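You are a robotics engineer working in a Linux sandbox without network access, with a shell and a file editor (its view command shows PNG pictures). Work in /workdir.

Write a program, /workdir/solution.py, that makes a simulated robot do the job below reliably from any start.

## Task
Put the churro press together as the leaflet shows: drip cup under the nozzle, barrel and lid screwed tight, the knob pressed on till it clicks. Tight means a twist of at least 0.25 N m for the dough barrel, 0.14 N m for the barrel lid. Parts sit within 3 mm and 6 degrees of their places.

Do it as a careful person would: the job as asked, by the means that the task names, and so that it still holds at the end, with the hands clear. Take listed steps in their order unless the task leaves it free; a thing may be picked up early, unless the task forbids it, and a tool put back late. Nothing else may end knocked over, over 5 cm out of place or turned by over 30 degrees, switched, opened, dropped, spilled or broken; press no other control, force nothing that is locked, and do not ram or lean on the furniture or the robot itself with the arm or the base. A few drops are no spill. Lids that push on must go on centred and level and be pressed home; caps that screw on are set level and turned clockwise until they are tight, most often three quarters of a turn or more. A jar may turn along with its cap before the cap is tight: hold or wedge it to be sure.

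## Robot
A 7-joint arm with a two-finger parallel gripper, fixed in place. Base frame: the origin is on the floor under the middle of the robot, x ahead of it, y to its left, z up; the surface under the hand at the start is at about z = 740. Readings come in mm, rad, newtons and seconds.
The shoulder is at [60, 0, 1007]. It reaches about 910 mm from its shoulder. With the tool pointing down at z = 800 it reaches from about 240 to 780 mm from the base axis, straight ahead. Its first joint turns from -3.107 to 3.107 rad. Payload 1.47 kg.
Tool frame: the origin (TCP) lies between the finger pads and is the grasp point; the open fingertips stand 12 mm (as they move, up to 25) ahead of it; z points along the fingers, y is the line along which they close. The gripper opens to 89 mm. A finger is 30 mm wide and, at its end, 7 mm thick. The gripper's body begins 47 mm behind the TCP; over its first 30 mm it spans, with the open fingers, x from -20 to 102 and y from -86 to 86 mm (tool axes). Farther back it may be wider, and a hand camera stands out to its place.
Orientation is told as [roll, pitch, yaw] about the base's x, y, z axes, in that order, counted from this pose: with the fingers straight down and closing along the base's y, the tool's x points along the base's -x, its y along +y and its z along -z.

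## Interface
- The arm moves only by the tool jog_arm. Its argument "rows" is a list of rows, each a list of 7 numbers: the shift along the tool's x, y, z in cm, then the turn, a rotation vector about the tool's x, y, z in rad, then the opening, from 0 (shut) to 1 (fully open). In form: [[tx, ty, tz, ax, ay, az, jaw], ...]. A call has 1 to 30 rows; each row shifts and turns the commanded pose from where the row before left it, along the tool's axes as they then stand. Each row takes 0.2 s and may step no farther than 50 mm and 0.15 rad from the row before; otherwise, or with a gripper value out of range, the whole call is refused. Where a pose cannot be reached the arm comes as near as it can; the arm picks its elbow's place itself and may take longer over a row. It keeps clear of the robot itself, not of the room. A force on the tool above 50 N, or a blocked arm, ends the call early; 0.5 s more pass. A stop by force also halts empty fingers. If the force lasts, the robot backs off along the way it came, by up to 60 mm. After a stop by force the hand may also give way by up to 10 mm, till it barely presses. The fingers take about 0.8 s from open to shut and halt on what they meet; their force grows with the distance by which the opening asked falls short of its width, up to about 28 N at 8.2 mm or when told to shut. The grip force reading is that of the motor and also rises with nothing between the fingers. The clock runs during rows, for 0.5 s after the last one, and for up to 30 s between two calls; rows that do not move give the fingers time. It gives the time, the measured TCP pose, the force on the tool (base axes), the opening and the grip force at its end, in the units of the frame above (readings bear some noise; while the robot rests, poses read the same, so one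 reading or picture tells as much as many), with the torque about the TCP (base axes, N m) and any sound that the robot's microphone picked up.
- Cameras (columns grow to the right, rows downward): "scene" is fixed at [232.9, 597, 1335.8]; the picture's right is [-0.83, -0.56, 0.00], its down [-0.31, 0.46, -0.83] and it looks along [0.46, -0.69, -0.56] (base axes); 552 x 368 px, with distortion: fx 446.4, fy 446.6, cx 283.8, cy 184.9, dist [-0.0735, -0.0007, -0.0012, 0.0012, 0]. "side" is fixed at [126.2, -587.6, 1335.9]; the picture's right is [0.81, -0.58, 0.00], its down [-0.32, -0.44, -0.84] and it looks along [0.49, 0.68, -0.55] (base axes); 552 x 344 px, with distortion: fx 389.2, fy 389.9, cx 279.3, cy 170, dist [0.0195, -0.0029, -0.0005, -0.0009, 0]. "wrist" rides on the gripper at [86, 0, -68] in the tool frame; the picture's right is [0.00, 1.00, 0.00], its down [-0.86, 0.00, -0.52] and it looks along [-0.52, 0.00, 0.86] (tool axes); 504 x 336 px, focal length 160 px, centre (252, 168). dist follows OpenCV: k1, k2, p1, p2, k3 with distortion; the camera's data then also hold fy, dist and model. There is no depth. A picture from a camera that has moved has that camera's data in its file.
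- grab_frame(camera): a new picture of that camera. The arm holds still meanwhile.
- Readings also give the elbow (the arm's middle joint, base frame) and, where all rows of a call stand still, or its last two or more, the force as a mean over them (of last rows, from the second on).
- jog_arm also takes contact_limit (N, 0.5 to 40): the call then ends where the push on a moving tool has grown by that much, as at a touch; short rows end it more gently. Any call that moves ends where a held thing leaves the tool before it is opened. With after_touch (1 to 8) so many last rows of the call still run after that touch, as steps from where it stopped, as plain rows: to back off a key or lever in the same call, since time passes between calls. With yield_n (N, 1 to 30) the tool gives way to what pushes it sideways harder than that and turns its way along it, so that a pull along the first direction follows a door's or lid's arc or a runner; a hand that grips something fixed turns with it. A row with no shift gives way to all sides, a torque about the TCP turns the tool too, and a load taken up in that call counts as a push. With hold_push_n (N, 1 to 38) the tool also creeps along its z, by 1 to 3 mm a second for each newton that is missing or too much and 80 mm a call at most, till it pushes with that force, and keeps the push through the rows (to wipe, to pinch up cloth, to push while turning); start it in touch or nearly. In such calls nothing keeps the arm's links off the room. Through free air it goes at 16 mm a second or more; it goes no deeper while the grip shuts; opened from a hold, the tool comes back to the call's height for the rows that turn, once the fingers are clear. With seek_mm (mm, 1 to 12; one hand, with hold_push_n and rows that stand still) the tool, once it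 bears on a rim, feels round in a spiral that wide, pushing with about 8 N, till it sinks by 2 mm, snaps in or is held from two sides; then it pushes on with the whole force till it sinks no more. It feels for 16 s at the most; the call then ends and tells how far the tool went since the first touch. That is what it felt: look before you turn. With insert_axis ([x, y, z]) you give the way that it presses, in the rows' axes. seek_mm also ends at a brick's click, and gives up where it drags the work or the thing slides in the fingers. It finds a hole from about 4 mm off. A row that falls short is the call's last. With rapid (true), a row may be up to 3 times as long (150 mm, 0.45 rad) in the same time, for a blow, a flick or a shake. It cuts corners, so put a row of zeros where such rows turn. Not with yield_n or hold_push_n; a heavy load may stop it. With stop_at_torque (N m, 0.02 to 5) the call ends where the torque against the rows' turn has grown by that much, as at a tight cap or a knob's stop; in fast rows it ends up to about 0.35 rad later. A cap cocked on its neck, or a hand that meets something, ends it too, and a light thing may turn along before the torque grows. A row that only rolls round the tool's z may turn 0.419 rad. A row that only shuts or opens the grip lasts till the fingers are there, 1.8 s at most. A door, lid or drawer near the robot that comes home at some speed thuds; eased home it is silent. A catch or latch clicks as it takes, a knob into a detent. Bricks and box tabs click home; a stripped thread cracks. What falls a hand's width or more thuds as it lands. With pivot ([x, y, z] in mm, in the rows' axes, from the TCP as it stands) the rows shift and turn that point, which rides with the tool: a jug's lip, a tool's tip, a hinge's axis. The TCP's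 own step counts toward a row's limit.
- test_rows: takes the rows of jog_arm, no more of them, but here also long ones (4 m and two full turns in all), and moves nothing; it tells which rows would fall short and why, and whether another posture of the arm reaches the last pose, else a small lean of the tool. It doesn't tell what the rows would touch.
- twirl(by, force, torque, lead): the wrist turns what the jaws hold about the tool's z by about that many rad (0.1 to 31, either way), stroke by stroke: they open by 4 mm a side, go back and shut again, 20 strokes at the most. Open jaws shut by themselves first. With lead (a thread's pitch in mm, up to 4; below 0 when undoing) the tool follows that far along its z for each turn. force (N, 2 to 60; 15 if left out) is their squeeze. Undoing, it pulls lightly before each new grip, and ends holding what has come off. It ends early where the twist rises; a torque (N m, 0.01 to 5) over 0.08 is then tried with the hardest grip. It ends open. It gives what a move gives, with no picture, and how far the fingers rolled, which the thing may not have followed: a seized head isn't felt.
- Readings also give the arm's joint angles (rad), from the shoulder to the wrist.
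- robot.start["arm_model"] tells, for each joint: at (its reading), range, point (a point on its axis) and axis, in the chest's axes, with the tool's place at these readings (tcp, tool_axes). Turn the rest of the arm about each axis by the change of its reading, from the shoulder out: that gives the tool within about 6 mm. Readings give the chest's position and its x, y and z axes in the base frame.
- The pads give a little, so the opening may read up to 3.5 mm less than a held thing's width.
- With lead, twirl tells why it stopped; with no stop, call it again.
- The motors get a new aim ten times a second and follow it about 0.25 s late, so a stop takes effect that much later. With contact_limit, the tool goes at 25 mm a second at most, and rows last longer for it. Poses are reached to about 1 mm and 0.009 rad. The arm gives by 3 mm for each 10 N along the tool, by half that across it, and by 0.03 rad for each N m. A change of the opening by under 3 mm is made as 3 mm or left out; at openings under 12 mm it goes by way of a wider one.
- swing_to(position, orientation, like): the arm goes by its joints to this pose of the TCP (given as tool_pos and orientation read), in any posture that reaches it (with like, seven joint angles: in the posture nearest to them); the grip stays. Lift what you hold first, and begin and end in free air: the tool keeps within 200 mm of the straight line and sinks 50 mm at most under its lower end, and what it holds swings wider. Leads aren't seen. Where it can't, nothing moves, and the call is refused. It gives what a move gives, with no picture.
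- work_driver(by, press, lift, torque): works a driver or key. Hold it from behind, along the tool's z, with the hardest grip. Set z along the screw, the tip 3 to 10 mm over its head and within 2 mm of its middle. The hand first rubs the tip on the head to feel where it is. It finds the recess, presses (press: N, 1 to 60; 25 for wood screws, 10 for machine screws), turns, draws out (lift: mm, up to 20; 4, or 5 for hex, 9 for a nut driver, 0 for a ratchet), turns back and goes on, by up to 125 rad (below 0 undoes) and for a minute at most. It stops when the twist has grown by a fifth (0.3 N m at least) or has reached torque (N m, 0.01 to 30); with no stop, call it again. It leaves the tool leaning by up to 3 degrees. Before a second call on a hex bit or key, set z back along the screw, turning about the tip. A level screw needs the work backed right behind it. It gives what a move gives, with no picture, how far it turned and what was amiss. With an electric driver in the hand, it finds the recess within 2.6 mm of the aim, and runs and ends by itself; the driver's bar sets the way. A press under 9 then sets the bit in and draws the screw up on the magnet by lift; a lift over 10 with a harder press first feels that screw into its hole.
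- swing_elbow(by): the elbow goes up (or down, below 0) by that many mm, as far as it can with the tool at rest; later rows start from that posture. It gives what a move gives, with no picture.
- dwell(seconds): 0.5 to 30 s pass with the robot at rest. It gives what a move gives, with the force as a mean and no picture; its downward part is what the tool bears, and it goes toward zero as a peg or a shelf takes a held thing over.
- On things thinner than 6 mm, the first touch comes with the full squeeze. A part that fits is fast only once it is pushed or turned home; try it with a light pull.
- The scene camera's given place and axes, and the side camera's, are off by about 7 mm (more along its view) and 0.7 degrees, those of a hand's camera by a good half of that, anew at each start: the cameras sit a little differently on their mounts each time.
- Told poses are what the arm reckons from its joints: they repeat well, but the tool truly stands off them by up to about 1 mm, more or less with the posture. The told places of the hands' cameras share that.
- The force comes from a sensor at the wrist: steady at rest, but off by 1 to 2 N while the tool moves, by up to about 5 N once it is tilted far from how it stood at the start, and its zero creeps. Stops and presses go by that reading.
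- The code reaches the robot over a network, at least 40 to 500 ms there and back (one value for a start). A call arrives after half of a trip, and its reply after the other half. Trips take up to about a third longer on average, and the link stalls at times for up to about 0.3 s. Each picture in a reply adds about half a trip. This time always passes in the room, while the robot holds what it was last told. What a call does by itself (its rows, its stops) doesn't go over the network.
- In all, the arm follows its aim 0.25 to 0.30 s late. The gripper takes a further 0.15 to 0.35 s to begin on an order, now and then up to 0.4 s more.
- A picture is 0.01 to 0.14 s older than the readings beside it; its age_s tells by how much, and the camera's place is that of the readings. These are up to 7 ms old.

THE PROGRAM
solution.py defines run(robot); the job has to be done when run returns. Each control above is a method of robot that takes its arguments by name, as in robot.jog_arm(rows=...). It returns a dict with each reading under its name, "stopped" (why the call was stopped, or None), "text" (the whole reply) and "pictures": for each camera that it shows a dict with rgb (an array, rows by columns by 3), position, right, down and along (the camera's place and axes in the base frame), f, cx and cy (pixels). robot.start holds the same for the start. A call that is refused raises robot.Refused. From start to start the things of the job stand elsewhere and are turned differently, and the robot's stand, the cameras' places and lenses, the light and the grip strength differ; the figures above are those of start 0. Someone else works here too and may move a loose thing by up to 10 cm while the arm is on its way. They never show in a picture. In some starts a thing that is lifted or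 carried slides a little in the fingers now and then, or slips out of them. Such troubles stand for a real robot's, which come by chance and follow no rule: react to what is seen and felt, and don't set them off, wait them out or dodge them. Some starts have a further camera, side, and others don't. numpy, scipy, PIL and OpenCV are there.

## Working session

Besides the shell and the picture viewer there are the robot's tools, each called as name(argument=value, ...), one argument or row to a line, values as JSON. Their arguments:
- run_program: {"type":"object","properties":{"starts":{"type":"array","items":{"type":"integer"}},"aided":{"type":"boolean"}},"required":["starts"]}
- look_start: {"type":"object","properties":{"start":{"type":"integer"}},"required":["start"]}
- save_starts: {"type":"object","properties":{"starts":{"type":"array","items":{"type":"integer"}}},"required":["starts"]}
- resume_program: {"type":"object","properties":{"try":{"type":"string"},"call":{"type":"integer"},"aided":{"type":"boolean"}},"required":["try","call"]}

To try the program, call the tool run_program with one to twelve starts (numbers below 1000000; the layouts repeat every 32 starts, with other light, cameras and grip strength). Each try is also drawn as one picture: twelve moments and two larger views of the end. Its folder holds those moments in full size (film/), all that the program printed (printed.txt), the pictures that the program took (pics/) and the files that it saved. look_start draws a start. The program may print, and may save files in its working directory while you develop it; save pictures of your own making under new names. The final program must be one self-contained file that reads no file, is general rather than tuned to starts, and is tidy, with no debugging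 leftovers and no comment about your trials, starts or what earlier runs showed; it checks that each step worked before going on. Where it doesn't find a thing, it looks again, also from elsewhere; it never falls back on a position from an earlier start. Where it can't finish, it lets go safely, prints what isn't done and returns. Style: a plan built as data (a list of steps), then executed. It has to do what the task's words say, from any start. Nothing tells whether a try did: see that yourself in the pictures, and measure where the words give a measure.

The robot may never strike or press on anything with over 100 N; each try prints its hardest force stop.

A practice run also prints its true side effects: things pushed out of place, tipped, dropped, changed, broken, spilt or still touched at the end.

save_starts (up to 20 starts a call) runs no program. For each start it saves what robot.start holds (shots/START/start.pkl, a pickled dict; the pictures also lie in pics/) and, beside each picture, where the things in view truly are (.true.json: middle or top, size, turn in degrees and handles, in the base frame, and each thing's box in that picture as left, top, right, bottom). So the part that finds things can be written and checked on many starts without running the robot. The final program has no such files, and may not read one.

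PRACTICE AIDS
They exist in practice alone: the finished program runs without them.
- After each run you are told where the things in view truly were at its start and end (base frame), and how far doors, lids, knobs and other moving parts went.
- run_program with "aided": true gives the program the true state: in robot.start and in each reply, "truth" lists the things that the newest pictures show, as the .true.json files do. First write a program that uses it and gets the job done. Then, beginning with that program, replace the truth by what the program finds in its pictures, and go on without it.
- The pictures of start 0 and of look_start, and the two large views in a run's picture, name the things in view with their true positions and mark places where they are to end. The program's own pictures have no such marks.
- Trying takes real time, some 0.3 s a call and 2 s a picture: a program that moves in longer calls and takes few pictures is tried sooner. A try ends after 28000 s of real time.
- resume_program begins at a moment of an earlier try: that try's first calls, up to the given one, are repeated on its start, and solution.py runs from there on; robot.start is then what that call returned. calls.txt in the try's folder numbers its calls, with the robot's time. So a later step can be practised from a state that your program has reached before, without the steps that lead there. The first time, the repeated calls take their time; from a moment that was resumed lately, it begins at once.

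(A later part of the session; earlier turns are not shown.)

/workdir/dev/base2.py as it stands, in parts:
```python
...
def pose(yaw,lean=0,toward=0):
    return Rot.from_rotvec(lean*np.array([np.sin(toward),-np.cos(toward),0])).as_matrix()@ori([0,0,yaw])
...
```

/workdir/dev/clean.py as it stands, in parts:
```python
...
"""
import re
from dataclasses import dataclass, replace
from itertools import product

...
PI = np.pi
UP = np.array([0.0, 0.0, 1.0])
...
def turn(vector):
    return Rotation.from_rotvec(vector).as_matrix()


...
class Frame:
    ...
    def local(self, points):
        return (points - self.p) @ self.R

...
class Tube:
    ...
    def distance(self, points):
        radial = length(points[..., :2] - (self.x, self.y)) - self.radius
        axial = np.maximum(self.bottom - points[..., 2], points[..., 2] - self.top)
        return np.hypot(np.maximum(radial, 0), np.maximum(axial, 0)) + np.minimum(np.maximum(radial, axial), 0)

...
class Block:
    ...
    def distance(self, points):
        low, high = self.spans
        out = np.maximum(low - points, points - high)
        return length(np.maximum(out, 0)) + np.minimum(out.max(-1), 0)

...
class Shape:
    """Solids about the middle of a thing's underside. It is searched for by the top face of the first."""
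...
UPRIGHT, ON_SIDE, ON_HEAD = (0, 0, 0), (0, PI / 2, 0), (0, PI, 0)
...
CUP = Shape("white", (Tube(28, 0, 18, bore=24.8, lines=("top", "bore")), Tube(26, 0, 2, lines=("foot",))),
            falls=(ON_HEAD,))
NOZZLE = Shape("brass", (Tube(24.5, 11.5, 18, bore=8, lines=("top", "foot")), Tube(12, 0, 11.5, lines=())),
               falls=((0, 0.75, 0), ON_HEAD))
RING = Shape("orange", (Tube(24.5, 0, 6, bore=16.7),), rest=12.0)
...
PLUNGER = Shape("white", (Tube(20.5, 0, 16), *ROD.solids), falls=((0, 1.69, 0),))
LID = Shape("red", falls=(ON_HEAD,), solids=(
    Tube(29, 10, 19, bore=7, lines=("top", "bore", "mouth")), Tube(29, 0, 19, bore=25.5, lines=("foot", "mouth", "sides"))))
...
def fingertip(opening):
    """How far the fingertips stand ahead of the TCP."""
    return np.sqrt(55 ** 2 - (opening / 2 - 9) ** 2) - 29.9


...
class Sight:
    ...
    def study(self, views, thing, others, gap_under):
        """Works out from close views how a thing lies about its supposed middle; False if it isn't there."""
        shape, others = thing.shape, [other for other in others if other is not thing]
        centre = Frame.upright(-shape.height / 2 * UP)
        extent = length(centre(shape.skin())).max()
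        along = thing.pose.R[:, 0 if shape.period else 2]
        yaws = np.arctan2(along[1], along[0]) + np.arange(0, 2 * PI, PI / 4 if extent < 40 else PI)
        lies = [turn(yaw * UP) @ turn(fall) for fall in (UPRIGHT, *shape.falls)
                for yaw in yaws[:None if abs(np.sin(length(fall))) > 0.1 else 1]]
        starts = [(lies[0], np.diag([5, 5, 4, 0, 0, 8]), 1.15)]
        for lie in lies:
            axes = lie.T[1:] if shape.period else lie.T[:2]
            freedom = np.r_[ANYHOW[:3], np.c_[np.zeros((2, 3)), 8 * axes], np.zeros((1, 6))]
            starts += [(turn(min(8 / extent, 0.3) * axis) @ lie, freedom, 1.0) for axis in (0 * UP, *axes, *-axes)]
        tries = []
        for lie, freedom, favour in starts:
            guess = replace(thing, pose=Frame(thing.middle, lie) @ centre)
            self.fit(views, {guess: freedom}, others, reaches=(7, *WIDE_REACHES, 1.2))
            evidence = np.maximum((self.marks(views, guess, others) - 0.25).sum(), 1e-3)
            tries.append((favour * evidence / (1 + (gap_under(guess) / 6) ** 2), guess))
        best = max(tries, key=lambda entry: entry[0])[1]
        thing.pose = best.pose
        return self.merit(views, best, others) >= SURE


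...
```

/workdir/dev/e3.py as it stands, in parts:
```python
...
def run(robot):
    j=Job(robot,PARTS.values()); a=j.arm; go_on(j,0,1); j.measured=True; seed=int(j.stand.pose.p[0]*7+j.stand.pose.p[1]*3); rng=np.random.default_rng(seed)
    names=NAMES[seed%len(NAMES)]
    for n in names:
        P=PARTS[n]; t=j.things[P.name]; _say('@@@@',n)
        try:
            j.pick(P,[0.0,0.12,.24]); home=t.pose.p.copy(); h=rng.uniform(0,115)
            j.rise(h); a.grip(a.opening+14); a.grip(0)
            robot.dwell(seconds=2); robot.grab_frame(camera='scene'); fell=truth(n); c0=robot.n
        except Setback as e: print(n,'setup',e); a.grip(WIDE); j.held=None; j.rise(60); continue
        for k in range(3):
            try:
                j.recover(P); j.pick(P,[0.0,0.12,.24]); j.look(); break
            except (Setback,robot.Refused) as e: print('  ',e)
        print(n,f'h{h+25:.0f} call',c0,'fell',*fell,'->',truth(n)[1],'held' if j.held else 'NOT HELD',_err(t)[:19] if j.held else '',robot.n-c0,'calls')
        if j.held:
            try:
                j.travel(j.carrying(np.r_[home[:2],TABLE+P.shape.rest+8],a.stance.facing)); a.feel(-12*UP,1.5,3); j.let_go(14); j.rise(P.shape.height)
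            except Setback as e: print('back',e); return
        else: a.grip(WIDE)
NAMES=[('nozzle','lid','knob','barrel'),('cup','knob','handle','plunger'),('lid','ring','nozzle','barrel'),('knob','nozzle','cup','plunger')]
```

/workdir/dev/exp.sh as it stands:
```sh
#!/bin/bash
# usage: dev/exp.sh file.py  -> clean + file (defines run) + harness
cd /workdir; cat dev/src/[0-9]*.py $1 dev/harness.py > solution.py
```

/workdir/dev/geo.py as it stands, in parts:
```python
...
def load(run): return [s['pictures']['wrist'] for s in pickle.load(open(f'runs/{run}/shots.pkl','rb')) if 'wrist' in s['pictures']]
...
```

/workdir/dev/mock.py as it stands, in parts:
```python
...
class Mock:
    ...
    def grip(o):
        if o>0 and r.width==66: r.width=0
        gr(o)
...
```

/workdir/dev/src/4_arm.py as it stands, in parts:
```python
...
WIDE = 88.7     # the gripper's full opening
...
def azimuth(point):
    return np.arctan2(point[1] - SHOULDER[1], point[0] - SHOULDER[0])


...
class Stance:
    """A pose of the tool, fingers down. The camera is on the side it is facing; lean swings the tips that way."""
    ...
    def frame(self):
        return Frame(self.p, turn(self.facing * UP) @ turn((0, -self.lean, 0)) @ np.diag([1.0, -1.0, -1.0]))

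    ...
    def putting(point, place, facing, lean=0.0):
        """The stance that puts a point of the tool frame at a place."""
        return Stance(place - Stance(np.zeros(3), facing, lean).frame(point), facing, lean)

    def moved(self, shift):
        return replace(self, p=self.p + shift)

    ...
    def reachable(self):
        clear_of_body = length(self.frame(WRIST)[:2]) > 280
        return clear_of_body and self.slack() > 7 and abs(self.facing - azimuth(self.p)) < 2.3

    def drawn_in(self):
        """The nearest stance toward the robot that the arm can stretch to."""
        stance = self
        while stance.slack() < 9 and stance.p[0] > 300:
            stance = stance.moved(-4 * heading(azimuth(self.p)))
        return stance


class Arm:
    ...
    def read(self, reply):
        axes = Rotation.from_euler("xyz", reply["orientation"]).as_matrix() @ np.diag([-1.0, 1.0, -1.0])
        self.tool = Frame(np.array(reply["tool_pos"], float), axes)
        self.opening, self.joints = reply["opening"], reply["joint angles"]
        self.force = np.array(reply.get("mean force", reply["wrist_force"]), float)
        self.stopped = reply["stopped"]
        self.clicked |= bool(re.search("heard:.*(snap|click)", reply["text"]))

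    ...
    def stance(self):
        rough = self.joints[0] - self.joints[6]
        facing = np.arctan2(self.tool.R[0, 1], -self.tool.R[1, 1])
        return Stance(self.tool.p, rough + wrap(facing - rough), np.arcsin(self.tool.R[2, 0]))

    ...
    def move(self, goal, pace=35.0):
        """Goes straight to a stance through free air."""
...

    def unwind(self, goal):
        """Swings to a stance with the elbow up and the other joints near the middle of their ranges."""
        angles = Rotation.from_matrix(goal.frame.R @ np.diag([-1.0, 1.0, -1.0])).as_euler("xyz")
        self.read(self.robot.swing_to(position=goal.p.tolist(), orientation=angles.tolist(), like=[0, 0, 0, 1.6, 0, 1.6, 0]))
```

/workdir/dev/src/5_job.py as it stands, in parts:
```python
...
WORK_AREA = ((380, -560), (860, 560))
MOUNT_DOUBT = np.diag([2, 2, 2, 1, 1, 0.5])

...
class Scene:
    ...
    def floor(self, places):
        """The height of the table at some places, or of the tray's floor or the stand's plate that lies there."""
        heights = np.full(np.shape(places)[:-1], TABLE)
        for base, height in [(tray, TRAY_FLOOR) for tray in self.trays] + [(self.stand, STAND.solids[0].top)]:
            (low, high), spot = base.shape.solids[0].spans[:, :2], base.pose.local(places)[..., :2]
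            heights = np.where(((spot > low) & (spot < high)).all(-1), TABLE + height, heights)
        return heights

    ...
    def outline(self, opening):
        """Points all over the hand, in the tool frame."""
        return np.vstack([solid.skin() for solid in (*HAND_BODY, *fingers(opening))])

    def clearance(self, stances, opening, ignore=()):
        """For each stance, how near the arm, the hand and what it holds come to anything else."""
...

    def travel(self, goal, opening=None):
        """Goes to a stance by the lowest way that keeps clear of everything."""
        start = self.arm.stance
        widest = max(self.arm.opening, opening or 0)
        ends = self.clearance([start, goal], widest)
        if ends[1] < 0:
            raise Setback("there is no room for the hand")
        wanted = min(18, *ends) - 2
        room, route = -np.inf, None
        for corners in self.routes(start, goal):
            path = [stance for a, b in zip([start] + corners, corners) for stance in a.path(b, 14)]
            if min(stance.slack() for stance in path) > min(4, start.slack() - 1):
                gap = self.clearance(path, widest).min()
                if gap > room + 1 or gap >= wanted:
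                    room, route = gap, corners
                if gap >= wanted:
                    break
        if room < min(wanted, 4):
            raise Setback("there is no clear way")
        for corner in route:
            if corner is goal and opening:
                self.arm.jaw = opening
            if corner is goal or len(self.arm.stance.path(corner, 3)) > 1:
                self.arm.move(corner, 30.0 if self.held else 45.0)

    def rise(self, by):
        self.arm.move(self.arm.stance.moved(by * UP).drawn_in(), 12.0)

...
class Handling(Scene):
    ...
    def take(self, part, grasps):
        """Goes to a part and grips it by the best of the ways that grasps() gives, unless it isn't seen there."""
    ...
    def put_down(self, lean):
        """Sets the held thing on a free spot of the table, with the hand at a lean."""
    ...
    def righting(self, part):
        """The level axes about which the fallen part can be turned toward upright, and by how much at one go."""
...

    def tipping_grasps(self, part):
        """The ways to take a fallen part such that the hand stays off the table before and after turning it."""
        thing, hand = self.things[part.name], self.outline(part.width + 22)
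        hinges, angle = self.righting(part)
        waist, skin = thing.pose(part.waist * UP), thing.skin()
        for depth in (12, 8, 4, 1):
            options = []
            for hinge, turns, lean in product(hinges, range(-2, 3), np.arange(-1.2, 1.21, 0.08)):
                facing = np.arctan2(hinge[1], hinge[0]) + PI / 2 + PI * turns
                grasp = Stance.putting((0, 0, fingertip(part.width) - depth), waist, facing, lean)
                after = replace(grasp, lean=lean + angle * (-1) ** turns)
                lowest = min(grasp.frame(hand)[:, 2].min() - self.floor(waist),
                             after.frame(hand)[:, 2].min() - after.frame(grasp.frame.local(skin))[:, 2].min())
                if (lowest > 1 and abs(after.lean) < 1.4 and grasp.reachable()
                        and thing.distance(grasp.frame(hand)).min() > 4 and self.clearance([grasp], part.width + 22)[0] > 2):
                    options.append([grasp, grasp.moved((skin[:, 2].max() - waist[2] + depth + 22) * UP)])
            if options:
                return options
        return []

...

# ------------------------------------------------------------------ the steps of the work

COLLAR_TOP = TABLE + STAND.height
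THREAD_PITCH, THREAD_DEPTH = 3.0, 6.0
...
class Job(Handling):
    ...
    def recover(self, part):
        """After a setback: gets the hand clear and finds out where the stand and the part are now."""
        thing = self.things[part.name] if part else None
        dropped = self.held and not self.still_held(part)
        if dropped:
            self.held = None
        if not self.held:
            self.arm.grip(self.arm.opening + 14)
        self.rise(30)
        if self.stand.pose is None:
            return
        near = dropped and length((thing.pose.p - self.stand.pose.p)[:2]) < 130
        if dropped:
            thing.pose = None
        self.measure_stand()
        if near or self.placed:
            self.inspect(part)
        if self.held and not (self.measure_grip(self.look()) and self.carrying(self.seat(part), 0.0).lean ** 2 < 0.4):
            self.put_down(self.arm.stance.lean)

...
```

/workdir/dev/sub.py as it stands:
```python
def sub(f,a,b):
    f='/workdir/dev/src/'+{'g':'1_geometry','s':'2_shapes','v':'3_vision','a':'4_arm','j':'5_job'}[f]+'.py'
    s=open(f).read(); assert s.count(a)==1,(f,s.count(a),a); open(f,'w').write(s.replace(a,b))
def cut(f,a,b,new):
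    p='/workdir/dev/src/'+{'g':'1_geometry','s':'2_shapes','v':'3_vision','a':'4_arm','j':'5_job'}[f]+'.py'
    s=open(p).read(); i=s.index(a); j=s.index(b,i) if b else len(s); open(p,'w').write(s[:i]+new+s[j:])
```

run_program(
  starts=[0,3,4,5,7,8],
  aided=true,
)

```text
start 0: the program ran to its end; ended at 312 s after 183 calls; force stops 0; side effects: none; picture: runs/041_start0/film.png
truly, at the start (base frame, mm): press stand middle [635.0, -30.0, 787.0], turned -90.0 degrees; drip cup middle [570.0, -225.0, 753.0], turned -90.0 degrees; star nozzle middle [585.0, 255.0, 753.0], turned -90.0 degrees; sealing ring middle [585.0, 168.0, 755.0], turned -90.0 degrees; plunger middle [705.0, 165.0, 827.0], turned -90.0 degrees; cross handle middle [660.0, -270.0, 753.0], turned -90.0 degrees; dough barrel middle [705.0, 250.0, 799.0], turned -90.0 degrees; barrel lid middle [570.0, -312.0, 753.0], turned -90.0 degrees; top knob middle [727.0, -270.0, 756.0], turned -90.0 degrees; grey spares tray middle [645.0, -270.0, 746.0], turned -90.0 degrees
truly, at the end (base frame, mm): press stand middle [635.0, -30.0, 787.0], turned -90.0 degrees; drip cup middle [570.0, -226.0, 753.0], turned -92.0 degrees; star nozzle middle [585.0, 254.0, 753.0], turned -93.0 degrees; sealing ring middle [585.0, 168.0, 755.0], turned -90.0 degrees; plunger middle [705.0, 165.0, 827.0], turned -91.0 degrees; cross handle middle [660.0, -270.0, 753.0], turned -90.0 degrees; dough barrel middle [705.0, 250.0, 799.0], turned -90.0 degrees; barrel lid middle [570.0, -312.0, 753.0], turned -90.0 degrees; top knob middle [727.0, -271.0, 756.0], turned -92.0 degrees; grey parts tray middle [645.0, 210.0, 746.0], turned -90.0 degrees; churro press leaflet middle [915.0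, -4.0, 873.0], turned -90.0 degrees
knob h95 call 22 fell [728.0, -260.0, 756.0] 0 -> 0 held err[-0.1 -0.4 -0.3] 27 calls
nozzle h131 call 68 fell [589.0, 255.0, 753.0] 0 -> 0 held err[-0.1 -0.9 -0.5] 25 calls
cup h80 call 112 fell [570.0, -226.0, 753.0] 0 -> 0 held err[-0.8  0.9 -0.2] 23 calls
plunger h114 call 154 fell [705.0, 165.0, 827.0] 0 -> 0 held err[-1.5 -0.4  0.1] 25 calls
calls 183 pics 60 cpu 63

start 3: the program ran to its end; ended at 139 s after 77 calls; force stops 0; side effects: none; picture: runs/041_start3/film.png
truly, at the start (base frame, mm): press stand middle [668.0, -113.0, 787.0], turned -1.0 degrees; drip cup middle [570.0, -325.0, 753.0], turned -90.0 degrees; star nozzle middle [584.0, 153.0, 753.0], turned -87.0 degrees; sealing ring middle [589.0, 66.0, 755.0], turned -87.0 degrees; plunger middle [709.0, 70.0, 827.0], turned -87.0 degrees; cross handle middle [660.0, -370.0, 753.0], turned -90.0 degrees; dough barrel middle [704.0, 155.0, 799.0], turned -87.0 degrees; barrel lid middle [570.0, -412.0, 753.0], turned -90.0 degrees; top knob middle [727.0, -370.0, 756.0], turned -90.0 degrees; grey parts tray middle [646.0, 112.0, 746.0], turned -87.0 degrees
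truly, at the end (base frame, mm): press stand middle [668.0, -113.0, 787.0], turned -1.0 degrees; drip cup middle [570.0, -325.0, 753.0], turned -90.0 degrees; star nozzle middle [429.0, 199.0, 764.0], turned 8.0 degrees; sealing ring middle [589.0, 66.0, 755.0], turned -87.0 degrees; plunger middle [709.0, 70.0, 827.0], turned -87.0 degrees; cross handle middle [660.0, -370.0, 753.0], turned -90.0 degrees; dough barrel middle [704.0, 155.0, 799.0], turned -87.0 degrees; barrel lid middle [570.0, -412.0, 753.0], turned -90.0 degrees; top knob middle [727.0, -370.0, 756.0], turned -90.0 degrees; grey parts tray middle [646.0, 112.0, 746.0], turned -87.0 degrees
   the arm did not get where it was sent
   the arm did not get where it was sent
   the arm did not get where it was sent
nozzle h84 call 22 fell [488.0, 142.0, 755.0] 164 -> 90 NOT HELD  47 calls
lid setup the arm did not get where it was sent
line 1895, in run
    try: _run(r)
         ~~~~^^^
  File "solution.py", line 1791, in run
    except Setback as e: print(n,'setup',e); a.grip(WIDE); j.held=None; j.rise(60); continue
                                                                        ~~~~~~^^^^
  File "solution.py", line 1030, in rise
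    self.arm.move(self.arm.stance.moved(by * UP).drawn_in(), 12.0)
    ~~~~~~~~~~~~~^^^^^^^^^^^^^^^^^^^^^^^^^^^^^^^^^^^^^^^^^^^^^^^^^
  File "solution.py", line 809, in move
    raise Setback("the arm did not get where it was sent")
<run_path>.Setback: the arm did not get where it was sent

calls 77 pics 19 cpu 30

start 4: the program ran to its end; ended at 387 s after 215 calls; force stops 0; side effects: none; picture: runs/041_start4/film.png
truly, at the start (base frame, mm): press stand middle [638.0, -31.0, 787.0], turned -90.0 degrees; drip cup middle [564.0, -227.0, 753.0], turned -89.0 degrees; star nozzle middle [572.0, 247.0, 753.0], turned -87.0 degrees; sealing ring middle [578.0, 160.0, 755.0], turned -87.0 degrees; plunger middle [698.0, 164.0, 827.0], turned -87.0 degrees; cross handle middle [655.0, -270.0, 753.0], turned -89.0 degrees; dough barrel middle [693.0, 249.0, 799.0], turned -87.0 degrees; barrel lid middle [566.0, -314.0, 753.0], turned -89.0 degrees; top knob middle [722.0, -269.0, 756.0], turned -89.0 degrees; grey spares tray middle [640.0, -271.0, 746.0], turned -89.0 degrees
truly, at the end (base frame, mm): press stand middle [638.0, -31.0, 787.0], turned -90.0 degrees; drip cup middle [565.0, -227.0, 753.0], turned -88.0 degrees; star nozzle middle [572.0, 247.0, 753.0], turned -87.0 degrees; sealing ring middle [578.0, 160.0, 755.0], turned -87.0 degrees; plunger middle [698.0, 164.0, 827.0], turned -99.0 degrees; cross handle middle [655.0, -270.0, 753.0], turned -89.0 degrees; dough barrel middle [693.0, 249.0, 799.0], turned -87.0 degrees; barrel lid middle [566.0, -314.0, 753.0], turned -89.0 degrees; top knob middle [708.0, -216.0, 756.0], turned -86.0 degrees; grey parts tray middle [635.0, 206.0, 746.0], turned -87.0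 degrees; churro press leaflet middle [924.0, -4.0, 873.0], turned -90.0 degrees
knob h140 call 51 fell [725.0, -207.0, 756.0] 0 -> 0 held err[ 0.3 -0.1  0.3] 26 calls
nozzle h118 call 98 fell [572.0, 246.0, 753.0] 0 -> 0 held err[-0.1 -0.7  0.3] 24 calls
cup h99 call 141 fell [564.0, -227.0, 753.0] 0 -> 0 held err[-0.9  0.4  0.5] 26 calls
plunger h136 call 187 fell [698.0, 164.0, 827.0] 0 -> 0 held err[-0.6 -0.  -0.2] 24 calls
calls 215 pics 72 cpu 83

start 5: the program ran to its end; ended at 303 s after 155 calls; force stops 0; side effects: none; picture: runs/041_start5/film.png
truly, at the start (base frame, mm): press stand middle [636.0, 70.0, 787.0], turned -90.0 degrees; drip cup middle [570.0, -125.0, 753.0], turned -90.0 degrees; star nozzle middle [565.0, 349.0, 753.0], turned -84.0 degrees; sealing ring middle [574.0, 262.0, 755.0], turned -84.0 degrees; plunger middle [694.0, 272.0, 827.0], turned -84.0 degrees; cross handle middle [660.0, -170.0, 753.0], turned -90.0 degrees; dough barrel middle [685.0, 356.0, 799.0], turned -84.0 degrees; barrel lid middle [570.0, -212.0, 753.0], turned -90.0 degrees; top knob middle [727.0, -170.0, 756.0], turned -90.0 degrees; grey parts tray middle [629.0, 310.0, 746.0], turned -84.0 degrees
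truly, at the end (base frame, mm): press stand middle [636.0, 70.0, 787.0], turned -90.0 degrees; drip cup middle [570.0, -125.0, 753.0], turned -90.0 degrees; star nozzle middle [566.0, 350.0, 753.0], turned -84.0 degrees; sealing ring middle [574.0, 264.0, 755.0], turned -84.0 degrees; plunger middle [694.0, 272.0, 827.0], turned -84.0 degrees; cross handle middle [660.0, -170.0, 753.0], turned -90.0 degrees; dough barrel middle [684.0, 355.0, 799.0], turned -82.0 degrees; barrel lid middle [570.0, -213.0, 753.0], turned -90.0 degrees; top knob middle [727.0, -170.0, 756.0], turned -90.0 degrees; grey parts tray middle [629.0, 310.0, 746.0], turned -84.0 degrees; churro press leaflet middle [898.0, 93.0, 873.0], turned -91.0 degrees
lid h123 call 22 fell [570.0, -212.0, 753.0] 0 -> 1 held err[-0.6  0.5 -0.5] 23 calls
ring h136 call 65 fell [574.0, 262.0, 755.0] 0 -> 0 held err[ 0.8 -2.2  0.4] 25 calls
nozzle h77 call 111 fell [581.0, 348.0, 753.0] 0 -> 0 held err[-0.1 -0.7 -0.1] 26 calls
barrel setup the arm was stopped: stopped in row 5: the held thing left the tool; the commanded pose is now the measured one
calls 155 pics 48 cpu 51

start 7: the program ran to its end; ended at 334 s after 187 calls; force stops 0; side effects: none; picture: runs/041_start7/film.png
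truly, at the start (base frame, mm): press stand middle [695.0, 84.0, 787.0], turned -162.0 degrees; drip cup middle [570.0, -125.0, 753.0], turned -90.0 degrees; star nozzle middle [578.0, 357.0, 753.0], turned -89.0 degrees; sealing ring middle [579.0, 270.0, 755.0], turned -89.0 degrees; plunger middle [699.0, 268.0, 827.0], turned -89.0 degrees; cross handle middle [660.0, -170.0, 753.0], turned -90.0 degrees; dough barrel middle [698.0, 353.0, 799.0], turned -89.0 degrees; barrel lid middle [570.0, -212.0, 753.0], turned -90.0 degrees; top knob middle [727.0, -170.0, 756.0], turned -90.0 degrees; grey spares tray middle [645.0, -170.0, 746.0], turned -90.0 degrees
truly, at the end (base frame, mm): press stand middle [695.0, 84.0, 787.0], turned -162.0 degrees; drip cup middle [570.0, -125.0, 753.0], turned -90.0 degrees; star nozzle middle [580.0, 357.0, 753.0], turned -95.0 degrees; sealing ring middle [579.0, 270.0, 755.0], turned -90.0 degrees; plunger middle [699.0, 268.0, 827.0], turned -89.0 degrees; cross handle middle [660.0, -170.0, 753.0], turned -90.0 degrees; dough barrel middle [699.0, 354.0, 799.0], turned -92.0 degrees; barrel lid middle [570.0, -212.0, 753.0], turned -88.0 degrees; top knob middle [727.0, -170.0, 756.0], turned -90.0 degrees; grey parts tray middle [639.0, 313.0, 746.0], turned -89.0 degrees; churro press leaflet middle [914.0, 38.0, 873.0], turned -87.0 degrees
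lid h139 call 20 fell [570.0, -212.0, 753.0] 0 -> 0 held err[-0.8 -0.   0.2] 23 calls
ring h36 call 64 fell [578.0, 271.0, 755.0] 0 -> 0 held err[-0.6  0.4 -0.6] 25 calls
nozzle h134 call 109 fell [587.0, 357.0, 753.0] 0 -> 0 held err[-0.3 -0.5 -0.7] 27 calls
barrel h36 call 156 fell [698.0, 353.0, 799.0] 0 -> 0 held err[-0.   0.4 -0.2] 27 calls
calls 187 pics 60 cpu 60

start 8: the program ran to its end; ended at 386 s after 199 calls; force stops 0; side effects: none; picture: runs/041_start8/film.png
truly, at the start (base frame, mm): press stand middle [636.0, -80.0, 787.0], turned -90.0 degrees; drip cup middle [570.0, -275.0, 753.0], turned -90.0 degrees; star nozzle middle [585.0, 205.0, 753.0], turned -90.0 degrees; sealing ring middle [585.0, 118.0, 755.0], turned -90.0 degrees; plunger middle [705.0, 115.0, 827.0], turned -90.0 degrees; cross handle middle [660.0, -320.0, 753.0], turned -90.0 degrees; dough barrel middle [705.0, 200.0, 799.0], turned -90.0 degrees; barrel lid middle [570.0, -362.0, 753.0], turned -90.0 degrees; top knob middle [727.0, -320.0, 756.0], turned -90.0 degrees; grey spares tray middle [645.0, -320.0, 746.0], turned -90.0 degrees
truly, at the end (base frame, mm): press stand middle [636.0, -80.0, 787.0], turned -90.0 degrees; drip cup middle [571.0, -275.0, 753.0], turned -92.0 degrees; star nozzle middle [585.0, 205.0, 753.0], turned -90.0 degrees; sealing ring middle [585.0, 118.0, 755.0], turned -90.0 degrees; plunger middle [706.0, 115.0, 827.0], turned -103.0 degrees; cross handle middle [656.0, -319.0, 753.0], turned -92.0 degrees; dough barrel middle [705.0, 200.0, 799.0], turned -90.0 degrees; barrel lid middle [570.0, -362.0, 753.0], turned -90.0 degrees; top knob middle [728.0, -320.0, 756.0], turned -88.0 degrees; grey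 parts tray middle [645.0, 160.0, 746.0], turned -90.0 degrees; churro press leaflet middle [900.0, -70.0, 873.0], turned -92.0 degrees
cup h59 call 22 fell [570.0, -274.0, 753.0] 0 -> 0 held err[-0.1  0.8  0.3] 26 calls
knob h42 call 84 fell [728.0, -321.0, 756.0] 0 -> 0 held err[0.2 0.5 0.4] tr 28 calls
   the arm did not get where it was sent
   the arm did not get where it was sent
   the arm did not get where it was sent
handle h61 call 131 fell [656.0, -319.0, 753.0] 0 -> 0 NOT HELD  22 calls
plunger h109 call 168 fell [705.0, 115.0, 827.0] 0 -> 1 held err[-0.7 -0.   0.2] 27 calls
calls 199 pics 60 cpu 76
```

```bash
cd /workdir; grep -B12 -m1 'did not get' runs/041_start3/log.txt | cut -c1-330; echo; grep -B8 -m1 'did not get' runs/041_start8/log.txt | cut -c1-400; python - <<'E'
import pickle
st=pickle.load(open('/workdir/shots/0/start.pkl','rb'))
for j in st['arm_model']['joints'] if 'joints' in st['arm_model'] else st['arm_model'].items(): print(j)
print({k:v for k,v in st['arm_model'].items() if k!='joints'})
E
```

```text
#52 jog_9 {'contact_limit': 3.0} t107.1 [431.4, 190.2, 770.3] [0.007, 1.265, -1.44] F[0.1, 0.3, 0.7] o48.1 g27.6 stopped in row 9: the force on the tool changed by as much as was asked; the commanded pose now lies on the row's line, as far along as the tool got 
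== let_go 
#53 jog_1  t108.6 [431.4, 190.2, 770.3] [0.007, 1.265, -1.44] F[0.04, 0.47, 0.34] o64.5 g0.2  
#54 jog_8  t110.8 [431.0, 190.9, 847.3] [0.009, 1.265, -1.44] F[0.0, 0.8, 0.2] o64.5 g0.1  
== examine star nozzle
#55 jog_25  t116.9 [413.8, 215.9, 867.8] [0.007, -0.002, 2.335] F[0.7, 0.2, 0.2] o88.3 g0.0  
#56 PIC 17
#57 jog_12  t120.1 [407.6, 186.3, 868.1] [-0.002, 0.005, -2.653] F[0.6, 0.2, 0.0] o88.3 g0.1  
#58 PIC 18
#59 jog_12  t122.7 [427.7, 177.3, 868.2] [0.001, 0.0, -1.698] F[0.4, 0.4, 0.1] o88.3 g0.1  ['out of reach, approached as far as the arm can: row 9 (row 9: joint 6, 7 at its end (1 is at the shoulder); short by 3.0 mm and 0.105 rad)']
#60 jog_4  t123.6 [427.6, 176.9, 867.7] [0.002, -0.001, -1.7] F[0.7, 0.3, 0.3] o88.3 g0.1  ['out of reach, approached as far as the arm can: row 1 (row 1: joint 6, 7 at its end (1 is at the shoulder); short by 4.0 mm and 0.105 rad)']
#61 jog_4  t124.4 [426.7, 177.5, 868.1] [0.002, -0.002, -1.691] F[0.6, 0.0, 0.1] o88.3 g0.1  ['out of reach, approached as far as the arm can: row 1 (row 1: joint 6, 7 at its end (1 is at the shoulder); short by 4.0 mm and 0.105 rad)']
!!!! SETBACK the arm did not get where it was sent

#140 PIC 43
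#141 jog_6  t270.1 [570.1, 190.6, 985.4] [-0.004, 0.335, 3.142] F[0.1, 0.2, 0.3] o88.8 g0.0  
#142 PIC 44
     search cross handle ok 0.88/0.77 0.47/0.46 0.45/0.63 0.29/0.01 0.28/0.02 0.48/0.68 [ 656.7 -319.1  743. ] y87.8 tilt3.8  err[ 0.1 -0.  -1. ] true[656.0, -319.0, 753.0] y-92 tilt0
== examine cross handle
#143 jog_17  t288.9 [658.5, -278.4, 986.2] [0.0, 0.014, 1.415] F[0.0, 0.0, 0.3] o88.8 g0.1  ['out of reach, approached as far as the arm can: row 16 (row 16: joint 1 at its end (1 is at the shoulder); short by 17.0 mm and 0.07 rad)']
#144 jog_2  t289.9 [658.2, -279.9, 986.4] [-0.002, 0.016, 1.407] F[-0.2, 0.0, 0.3] o88.8 g0.0  ['out of reach, approached as far as the arm can: row 1 (row 1: joint 1 at its end (1 is at the shoulder); short by 15.0 mm and 0.052 rad)']
#145 jog_2  t291.0 [658.6, -281.1, 986.6] [-0.007, 0.007, 1.398] F[-0.1, 0.0, 0.2] o88.8 g0.0  ['out of reach, approached as far as the arm can: row 1 (row 1: joint 1 at its end (1 is at the shoulder); short by 14.0 mm and 0.052 rad)']
!!!! SETBACK the arm did not get where it was sent
('at', [-1.61234, -0.87301, 0.8957, 2.17765, 0.64211, 1.59837, 2.22582])
('range', [[-3.05433, 3.05433], [-2.02458, 2.05949], [-3.05433, 3.05433], [-0.05236, 3.15905], [-3.05433, 3.05433], [-1.65806, 3.10669], [-3.05433, 3.05433]])
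('point', [[60.0, 0.0, 0.0], [60.0, 0.0, 0.0], [69.3, 224.3, 188.2], [109.4, 201.6, 213.4], [353.7, -40.4, 284.7], [353.7, -40.4, 284.7], [400.0, -100.6, 187.7]])
('axis', [[0.0, 0.0, 1.0], [0.9991, -0.0415, 0.0], [0.0318, 0.7657, 0.6425], [0.6453, 0.4751, -0.5982], [0.6088, -0.7929, 0.027], [0.7931, 0.609, 0.0005], [0.0, 0.0008, -1.0]])
('slides', [False, False, False, False, False, False, False])
('tcp', [400.0, -100.5, 37.9])
('tool_axes', [[-1.0, 0.0001, 0.0], [0.0001, 1.0, 0.0008], [0.0, 0.0008, -1.0]])
{'at': [-1.61234, -0.87301, 0.8957, 2.17765, 0.64211, 1.59837, 2.22582], 'range': [[-3.05433, 3.05433], [-2.02458, 2.05949], [-3.05433, 3.05433], [-0.05236, 3.15905], [-3.05433, 3.05433], [-1.65806, 3.10669], [-3.05433, 3.05433]], 'point': [[60.0, 0.0, 0.0], [60.0, 0.0, 0.0], [69.3, 224.3, 188.2], [109.4, 201.6, 213.4], [353.7, -40.4, 284.7], [353.7, -40.4, 284.7], [400.0, -100.6, 187.7]], 'axis': [[0.0, 0.0, 1.0], [0.9991, -0.0415, 0.0], [0.0318, 0.7657, 0.6425], [0.6453, 0.4751, -0.5982], [0.6088, -0.7929, 0.027], [0.7931, 0.609, 0.0005], [0.0, 0.0008, -1.0]], 'slides': [False, False, False, False, False, False, False], 'tcp': [400.0, -100.5, 37.9], 'tool_axes': [[-1.0, 0.0001, 0.0], [0.0001, 1.0, 0.0008], [0.0, 0.0008, -1.0]]}
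```

```bash
cd /workdir; cat > dev/t.py <<'E'
import pickle,glob,numpy as np,sys
np.set_printoptions(suppress=True,precision=2,linewidth=170)
for d in sorted(glob.glob('runs/038*')+glob.glob('runs/041*')):
    S=pickle.load(open(d+'/shots.pkl','rb')); J=np.array([s['state']['joint angles'] for s in S])
    print(d[5:],J.min(0),J.max(0))
for d,a,b in (('runs/041_start8',0,46),('runs/041_start3',8,19)):
    S=pickle.load(open(d+'/shots.pkl','rb'))
    for s in S[a:b:2 if b>30 else 1]: print(s['call'],np.array(s['state']['tool_pos']),np.array(s['state']['orientation']),np.array(s['state']['joint angles']),np.array(s['state']['elbow']))
E
python dev/t.py
```

```text
038_start1 [-0.25 -0.1  -0.22  1.6  -0.21  0.68 -1.39] [0.16 0.51 0.32 2.22 0.2  1.05 1.4 ]
038_start10 [-0.92 -0.1  -0.28  0.76 -0.52  0.18 -1.23] [0.2  0.99 0.76 2.37 0.23 1.6  1.5 ]
038_start11 [-0.89 -0.1  -0.27  0.73 -0.53  0.42 -1.29] [0.17 1.11 0.84 2.22 0.23 1.52 1.46]
038_start12 [-0.7  -0.1  -0.27  0.76 -0.36  0.21 -1.31] [0.25 0.99 0.53 2.35 0.26 1.61 1.51]
038_start13 [-0.59 -0.1  -0.32  0.73 -0.24  0.21 -1.34] [0.32 1.1  0.35 2.23 0.34 1.65 1.5 ]
038_start14 [-0.87 -0.1  -0.3   0.75 -0.5   0.54 -1.29] [0.23 1.02 0.78 2.22 0.23 1.51 2.  ]
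038_start15 [-0.85 -0.1  -0.34  0.74 -0.44  0.18 -1.29] [0.23 1.13 0.59 2.37 0.25 1.62 1.55]
038_start2 [-1.08 -0.1  -0.27  0.72 -0.51  0.28 -1.24] [0.06 1.16 0.74 2.22 0.24 1.67 1.51]
041_start0 [-1.13 -0.12 -0.24  0.76 -0.59  0.69 -1.25] [0.22 1.09 0.82 2.22 0.22 1.58 1.47]
041_start3 [-0.57 -0.1  -0.27  1.76 -0.2  -1.25 -2.67] [0.21 0.92 1.48 2.37 2.4  1.19 1.38]
041_start4 [-3.06 -1.31 -0.11  0.7  -0.77  0.69 -1.94] [0.06 1.1  2.24 2.22 1.22 1.81 1.54]
041_start5 [-0.74 -0.11 -0.21  0.76 -0.78  0.55 -1.24] [0.21 1.08 0.98 2.22 0.2  1.44 1.57]
041_start7 [-0.62 -0.11 -0.26  0.73 -0.7   0.56 -1.28] [0.36 1.08 0.89 2.22 0.2  1.53 1.53]
041_start8 [-2.44 -1.15 -0.33  0.71 -0.7   0.68 -1.71] [0.16 1.23 1.88 2.22 1.19 1.77 1.48]
3 [569.2 190.1 985.2] [-0.    0.35 -3.14] [ 0.08  0.02  0.32  2.07 -0.2   0.73  0.52] [ 115.1   21.1 1298.9]
7 [ 569.4 -190.2  985. ] [-0.    0.34  3.14] [-0.25  0.03 -0.15  2.06  0.19  0.75 -0.52] [ 116.  -22. 1298.]
12 [ 570.  -274.1  797.6] [0.   0.   2.45] [-0.25  0.59 -0.28  1.76  0.21  0.82  0.07] [ 255.1  -64.8 1223. ]
22 [ 569.8 -273.7  826.4] [0.   0.   2.47] [-0.25  0.54 -0.28  1.75  0.19  0.88  0.06] [ 244.1  -62.  1233.1]
29 [ 570.1 -189.6  984.8] [ 0.    0.34 -3.14] [-0.18  0.03 -0.21  2.06  0.2   0.75 -0.53] [ 116.   -22.  1298.2]
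33 [569.6 190.5 986.1] [ 0.    0.34 -3.14] [ 0.16  0.03  0.24  2.06 -0.2   0.75  0.52] [ 116.    21.9 1299. ]
38 [ 546.8 -262.3  846.4] [0.   0.   2.64] [-0.49  0.41 -0.    1.86  0.    0.86  0.  ] [ 204.8  -78.  1255.1]
42 [ 570.4 -274.2  799.3] [ 0.   -0.    2.45] [-0.42  0.57 -0.08  1.76  0.06  0.82  0.16] [ 243.  -87. 1225.]
48 [ 570.6 -273.9  793.1] [0.   0.   2.47] [-0.45  0.58 -0.05  1.77  0.04  0.79  0.16] [ 242.   -90.1 1224.1]
60 [ 570.6 -189.5  985.4] [-0.    0.34 -3.14] [-0.51  0.03  0.12  2.06  0.19  0.74 -0.52] [ 114.9  -23.9 1298.1]
64 [570.1 189.1 984.9] [-0.    0.34  3.14] [-0.14  0.03  0.54  2.07 -0.21  0.74  0.53] [ 117.1   19.  1299.1]
69 [ 699.9 -307.6  836.8] [0.   0.   2.69] [-0.58  1.09  0.32  0.77 -0.29  1.31  0.1 ] [ 306. -140. 1098.]
73 [ 724.1 -318.1  810.1] [0.   0.12 3.09] [-0.63  1.14  0.41  0.8  -0.35  1.14 -0.29] [ 304.1 -151.9 1084.9]
84 [ 724.8 -320.3  815.2] [0.   0.12 3.09] [-0.62  1.15  0.39  0.77 -0.34  1.16 -0.3 ] [ 305.  -151.2 1082.9]
91 [ 570.2 -189.9  985.3] [ 0.    0.34 -3.14] [-1.03  0.03  0.65  2.06  0.15  0.74 -0.49] [ 113.9  -27.8 1297.9]
95 [569.5 189.9 984.3] [0.   0.34 3.14] [-0.77  0.07  1.19  2.07 -0.29  0.75  0.59] [ 122.     8.1 1298. ]
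100 [ 700.9 -307.2  836.7] [-0.    0.    2.69] [-0.69  1.16  0.67  0.73 -0.62  1.38  0.19] [ 301. -157. 1085.]
104 [ 724.8 -320.7  810.4] [0.   0.12 3.1 ] [-0.73  1.22  0.72  0.76 -0.67  1.21 -0.21] [ 298.2 -167.  1069.9]
112 [ 723.9 -320.1  798.3] [0.   0.12 3.1 ] [-0.74  1.23  0.7   0.79 -0.66  1.18 -0.2 ] [ 296.9 -169.1 1068.9]
120 [ 659.4 -317.8  798.4] [0.01 0.   1.57] [-0.77  0.99  0.5   1.13 -0.46  1.13  1.29] [ 271.1 -170.8 1130. ]
131 [ 660.4 -319.2  832. ] [-0.   -0.    1.57] [-0.77  0.95  0.49  1.1  -0.42  1.19  1.27] [ 268.2 -166.1 1141.1]
138 [ 570.3 -189.3  985.9] [ 0.    0.34 -3.14] [-1.4   0.04  1.02  2.07  0.13  0.74 -0.47] [ 111.   -32.  1298.9]
142 [570.1 190.6 985.4] [-0.    0.34  3.14] [-1.31 -0.44  1.57  2.04  0.47  0.81  0.05] [  79.1  135.1 1272.1]
27 [570.1 189.5 985.9] [-0.    0.34  3.14] [ 0.18  0.02  0.21  2.07 -0.2   0.74  0.52] [ 115.1   20.9 1298.9]
29 [568.8  -0.7 984.9] [-0.01  0.34  3.14] [ 0.01 -0.1  -0.01  2.21  0.01  0.69 -0.01] [  83.     0.1 1303.9]
31 [ 568.8 -190.1  985. ] [0.   0.34 3.14] [-0.16  0.02 -0.24  2.07  0.2   0.74 -0.52] [ 114.7  -20.9 1299. ]
34 [476.6 161.6 840.6] [ 0.   -0.    2.16] [ 0.13  0.12  0.24  2.3  -0.04  0.73  1.38] [ 142.8   23.  1292. ]
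36 [467.5 133.6 840.8] [-0.   -0.   -2.82] [ 0.04  0.07  0.28  2.37 -0.03  0.71  0.02] [ 129.1   17.  1296. ]
38 [492.7 116.2 841.1] [-0.   -0.   -1.52] [-0.05  0.12  0.31  2.29 -0.06  0.73 -1.31] [ 146.1   12.  1292.1]
40 [491.2 141.1 812.2] [-0.   -0.08  3.06] [ 0.14  0.24  0.17  2.22 -0.01  0.76  0.4 ] [ 177.   25. 1280.]
46 [492.6 140.3 789. ] [ 0.   -0.07  3.1 ] [ 0.14  0.29  0.16  2.23 -0.04  0.69  0.38] [ 191.1   27.1 1273.2]
50 [431.  190.9 835.9] [ 0.01  1.26 -1.44] [-0.57  0.44  0.52  2.35  1.15  1.19 -2.67] [ 213.   -67.  1252.9]
56 [413.8 215.9 867.8] [ 0.01 -0.    2.33] [-0.24  0.72  1.18  1.83  2.4  -1.12 -1.13] [ 274.1   -3.9 1214.1]
58 [407.6 186.3 868.1] [-0.    0.01 -2.65] [-0.47  0.92  1.48  1.98  2.16 -1.25 -2.25] [ 293.   -59.9 1182.1]
```

```bash
cd /workdir; cat > dev/ed.py <<'E'
exec(open('/workdir/dev/sub.py').read())
sub('g','import re\n','import re\nfrom contextlib import suppress\n')
sub('a','rough = self.joints[0] - self.joints[6]','rough = azimuth(self.tool.p) - self.joints[4] - self.joints[6]')
sub('a','''    def unwind(self, goal):
''','''    def wound_up(self):
        """Whether the joints have drifted toward the ends of their ranges."""
        return max(abs(self.joints[2]), abs(self.joints[4])) > 1.1 or self.joints[5] < -0.3 or abs(self.joints[6]) > 2.8

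    def unwind(self, goal):
''')
sub('j','''    def travel(self, goal, opening=None):
        """Goes to a stance by the lowest way that keeps clear of everything."""
        start = self.arm.stance
''','''    def travel(self, goal, opening=None):
        """Goes to a stance, putting the arm's posture right first if need be."""
        self.straighten_arm()
        self.go(goal, opening)

    def straighten_arm(self):
        """Unwinds the arm, if it is wound up, with the hand high over everything."""
        if not self.arm.wound_up():
            return
        for _ in range(4):
            with suppress(Setback):
                self.go(self.arm.stance.moved((ALOFT.p[2] - self.arm.tool.p[2]) * UP).drawn_in())
            if self.arm.tool.p[2] > ALOFT.p[2] - 40:
                return self.arm.unwind(ALOFT)

    def go(self, goal, opening=None):
        """Goes to a stance by the lowest way that keeps clear of everything."""
        start = self.arm.stance
''')
sub('j','''MOUNT_DOUBT = np.diag''','''ALOFT = Stance(np.array([470.0, 0.0, 1150.0]), 0.0)
MOUNT_DOUBT = np.diag''')
sub('j','''            self.arm.grip(self.arm.opening + 14)
        self.rise(30)
''','''            self.arm.grip(self.arm.opening + 14)
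        self.straighten_arm()
        self.rise(30)
''')
sub('s','''            falls=(ON_HEAD,))
NOZZLE''','''            falls=(ON_HEAD, ON_SIDE))
NOZZLE''')
sub('s','falls=((0, 0.75, 0), ON_HEAD))','falls=((0, 0.75, 0), ON_HEAD, ON_SIDE))')
sub('s','LID = Shape("red", falls=(ON_HEAD,), solids','LID = Shape("red", falls=(ON_HEAD, ON_SIDE), solids')
sub('v','''        starts = [(lies[0], np.diag([5, 5, 4, 0, 0, 8]), 1.15)]
        for lie in lies:
''','''        starts = [(lies[0], np.diag([5, 5, 4, 0, 0, 8]), 1.15)]
        for lie in [*lies, thing.pose.R]:
''')
cut('j','    def tipping_grasps(self, part):','\n\n# ------------------------------------------------------------------ the steps of the work','''    def tipping_grasps(self, part, share):
        """The ways to take a fallen part such that the hand stays off the table, also after a share of its turn."""
        thing, hand = self.things[part.name], self.outline(part.width + 22)
        hinges, angle = self.righting(part)
        waist, skin = thing.pose(part.waist * UP), thing.skin()
        for depth in (12, 8, 4, 1, -4):
            options = []
            for hinge, turns, lean in product(hinges, range(-2, 3), np.arange(-1.2, 1.21, 0.08)):
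                facing = np.arctan2(hinge[1], hinge[0]) + PI / 2 + PI * turns
                grasp = Stance.putting((0, 0, fingertip(part.width) - depth), waist, facing, lean)
                after = replace(grasp, lean=lean + share * angle * (-1) ** turns)
                lowest = min(grasp.frame(hand)[:, 2].min() - self.floor(waist),
                             after.frame(hand)[:, 2].min() - after.frame(grasp.frame.local(skin))[:, 2].min())
                stances = [grasp, grasp.moved((skin[:, 2].max() - waist[2] + depth + 22) * UP)]
                if (lowest > 1 and abs(after.lean) < 1.4 and all(stance.reachable() for stance in stances)
                        and thing.distance(grasp.frame(hand)).min() > 4
                        and self.clearance(stances, part.width + 22, [thing]).min() > 2):
                    options.append(stances)
            if options:
                return options
        return []

    def turn_up(self, part):
        """Sets a fallen part on a free spot, turned toward upright by up to a quarter turn if there is room for that."""
        share = 1 if self.tipping_grasps(part, 1) else 0
        self.take(part, lambda: self.tipping_grasps(part, share))
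        if self.held:
            hinges, angle = self.righting(part)
            sense = np.sign(hinges[0] @ self.arm.tool.R[:, 1]) if len(hinges) == 1 else -np.sign(self.arm.stance.lean - 0.3)
            self.put_down(self.arm.stance.lean + share * sense * angle)
''')
E
python dev/ed.py
python - <<'E'
s=open('/workdir/dev/e3.py').read()
s=s.replace("j.rise(h); a.grip(a.opening+14); a.grip(0)","j.rise(h); a.move(replace(a.stance,lean=a.stance.lean+rng.choice([-1,1])*rng.uniform(.35,.6)).drawn_in()); a.grip(a.opening+14); a.grip(0)")
s=s.replace("h=rng.uniform(0,115)","h=rng.uniform(60,115)").replace("a.grip(WIDE); j.held=None; j.rise(60); continue","a.grip(WIDE); j.held=None; j.recover(P); continue").replace("for k in range(3):","for k in range(2):")
s=s.replace("NAMES=[('nozzle','lid','knob','barrel'),('cup','knob','handle','plunger'),('lid','ring','nozzle','barrel'),('knob','nozzle','cup','plunger')]","NAMES=[('nozzle','knob','barrel'),('knob','handle','plunger'),('lid','nozzle','barrel'),('knob','cup','plunger')]")
open('/workdir/dev/e3.py','w').write(s)
E
dev/exp.sh dev/e3.py; python dev/mock.py '[0]'
```

```text
0 | n166 t300 cpu19 | slid0 0.3 | lid:pick c4 l0.00
```

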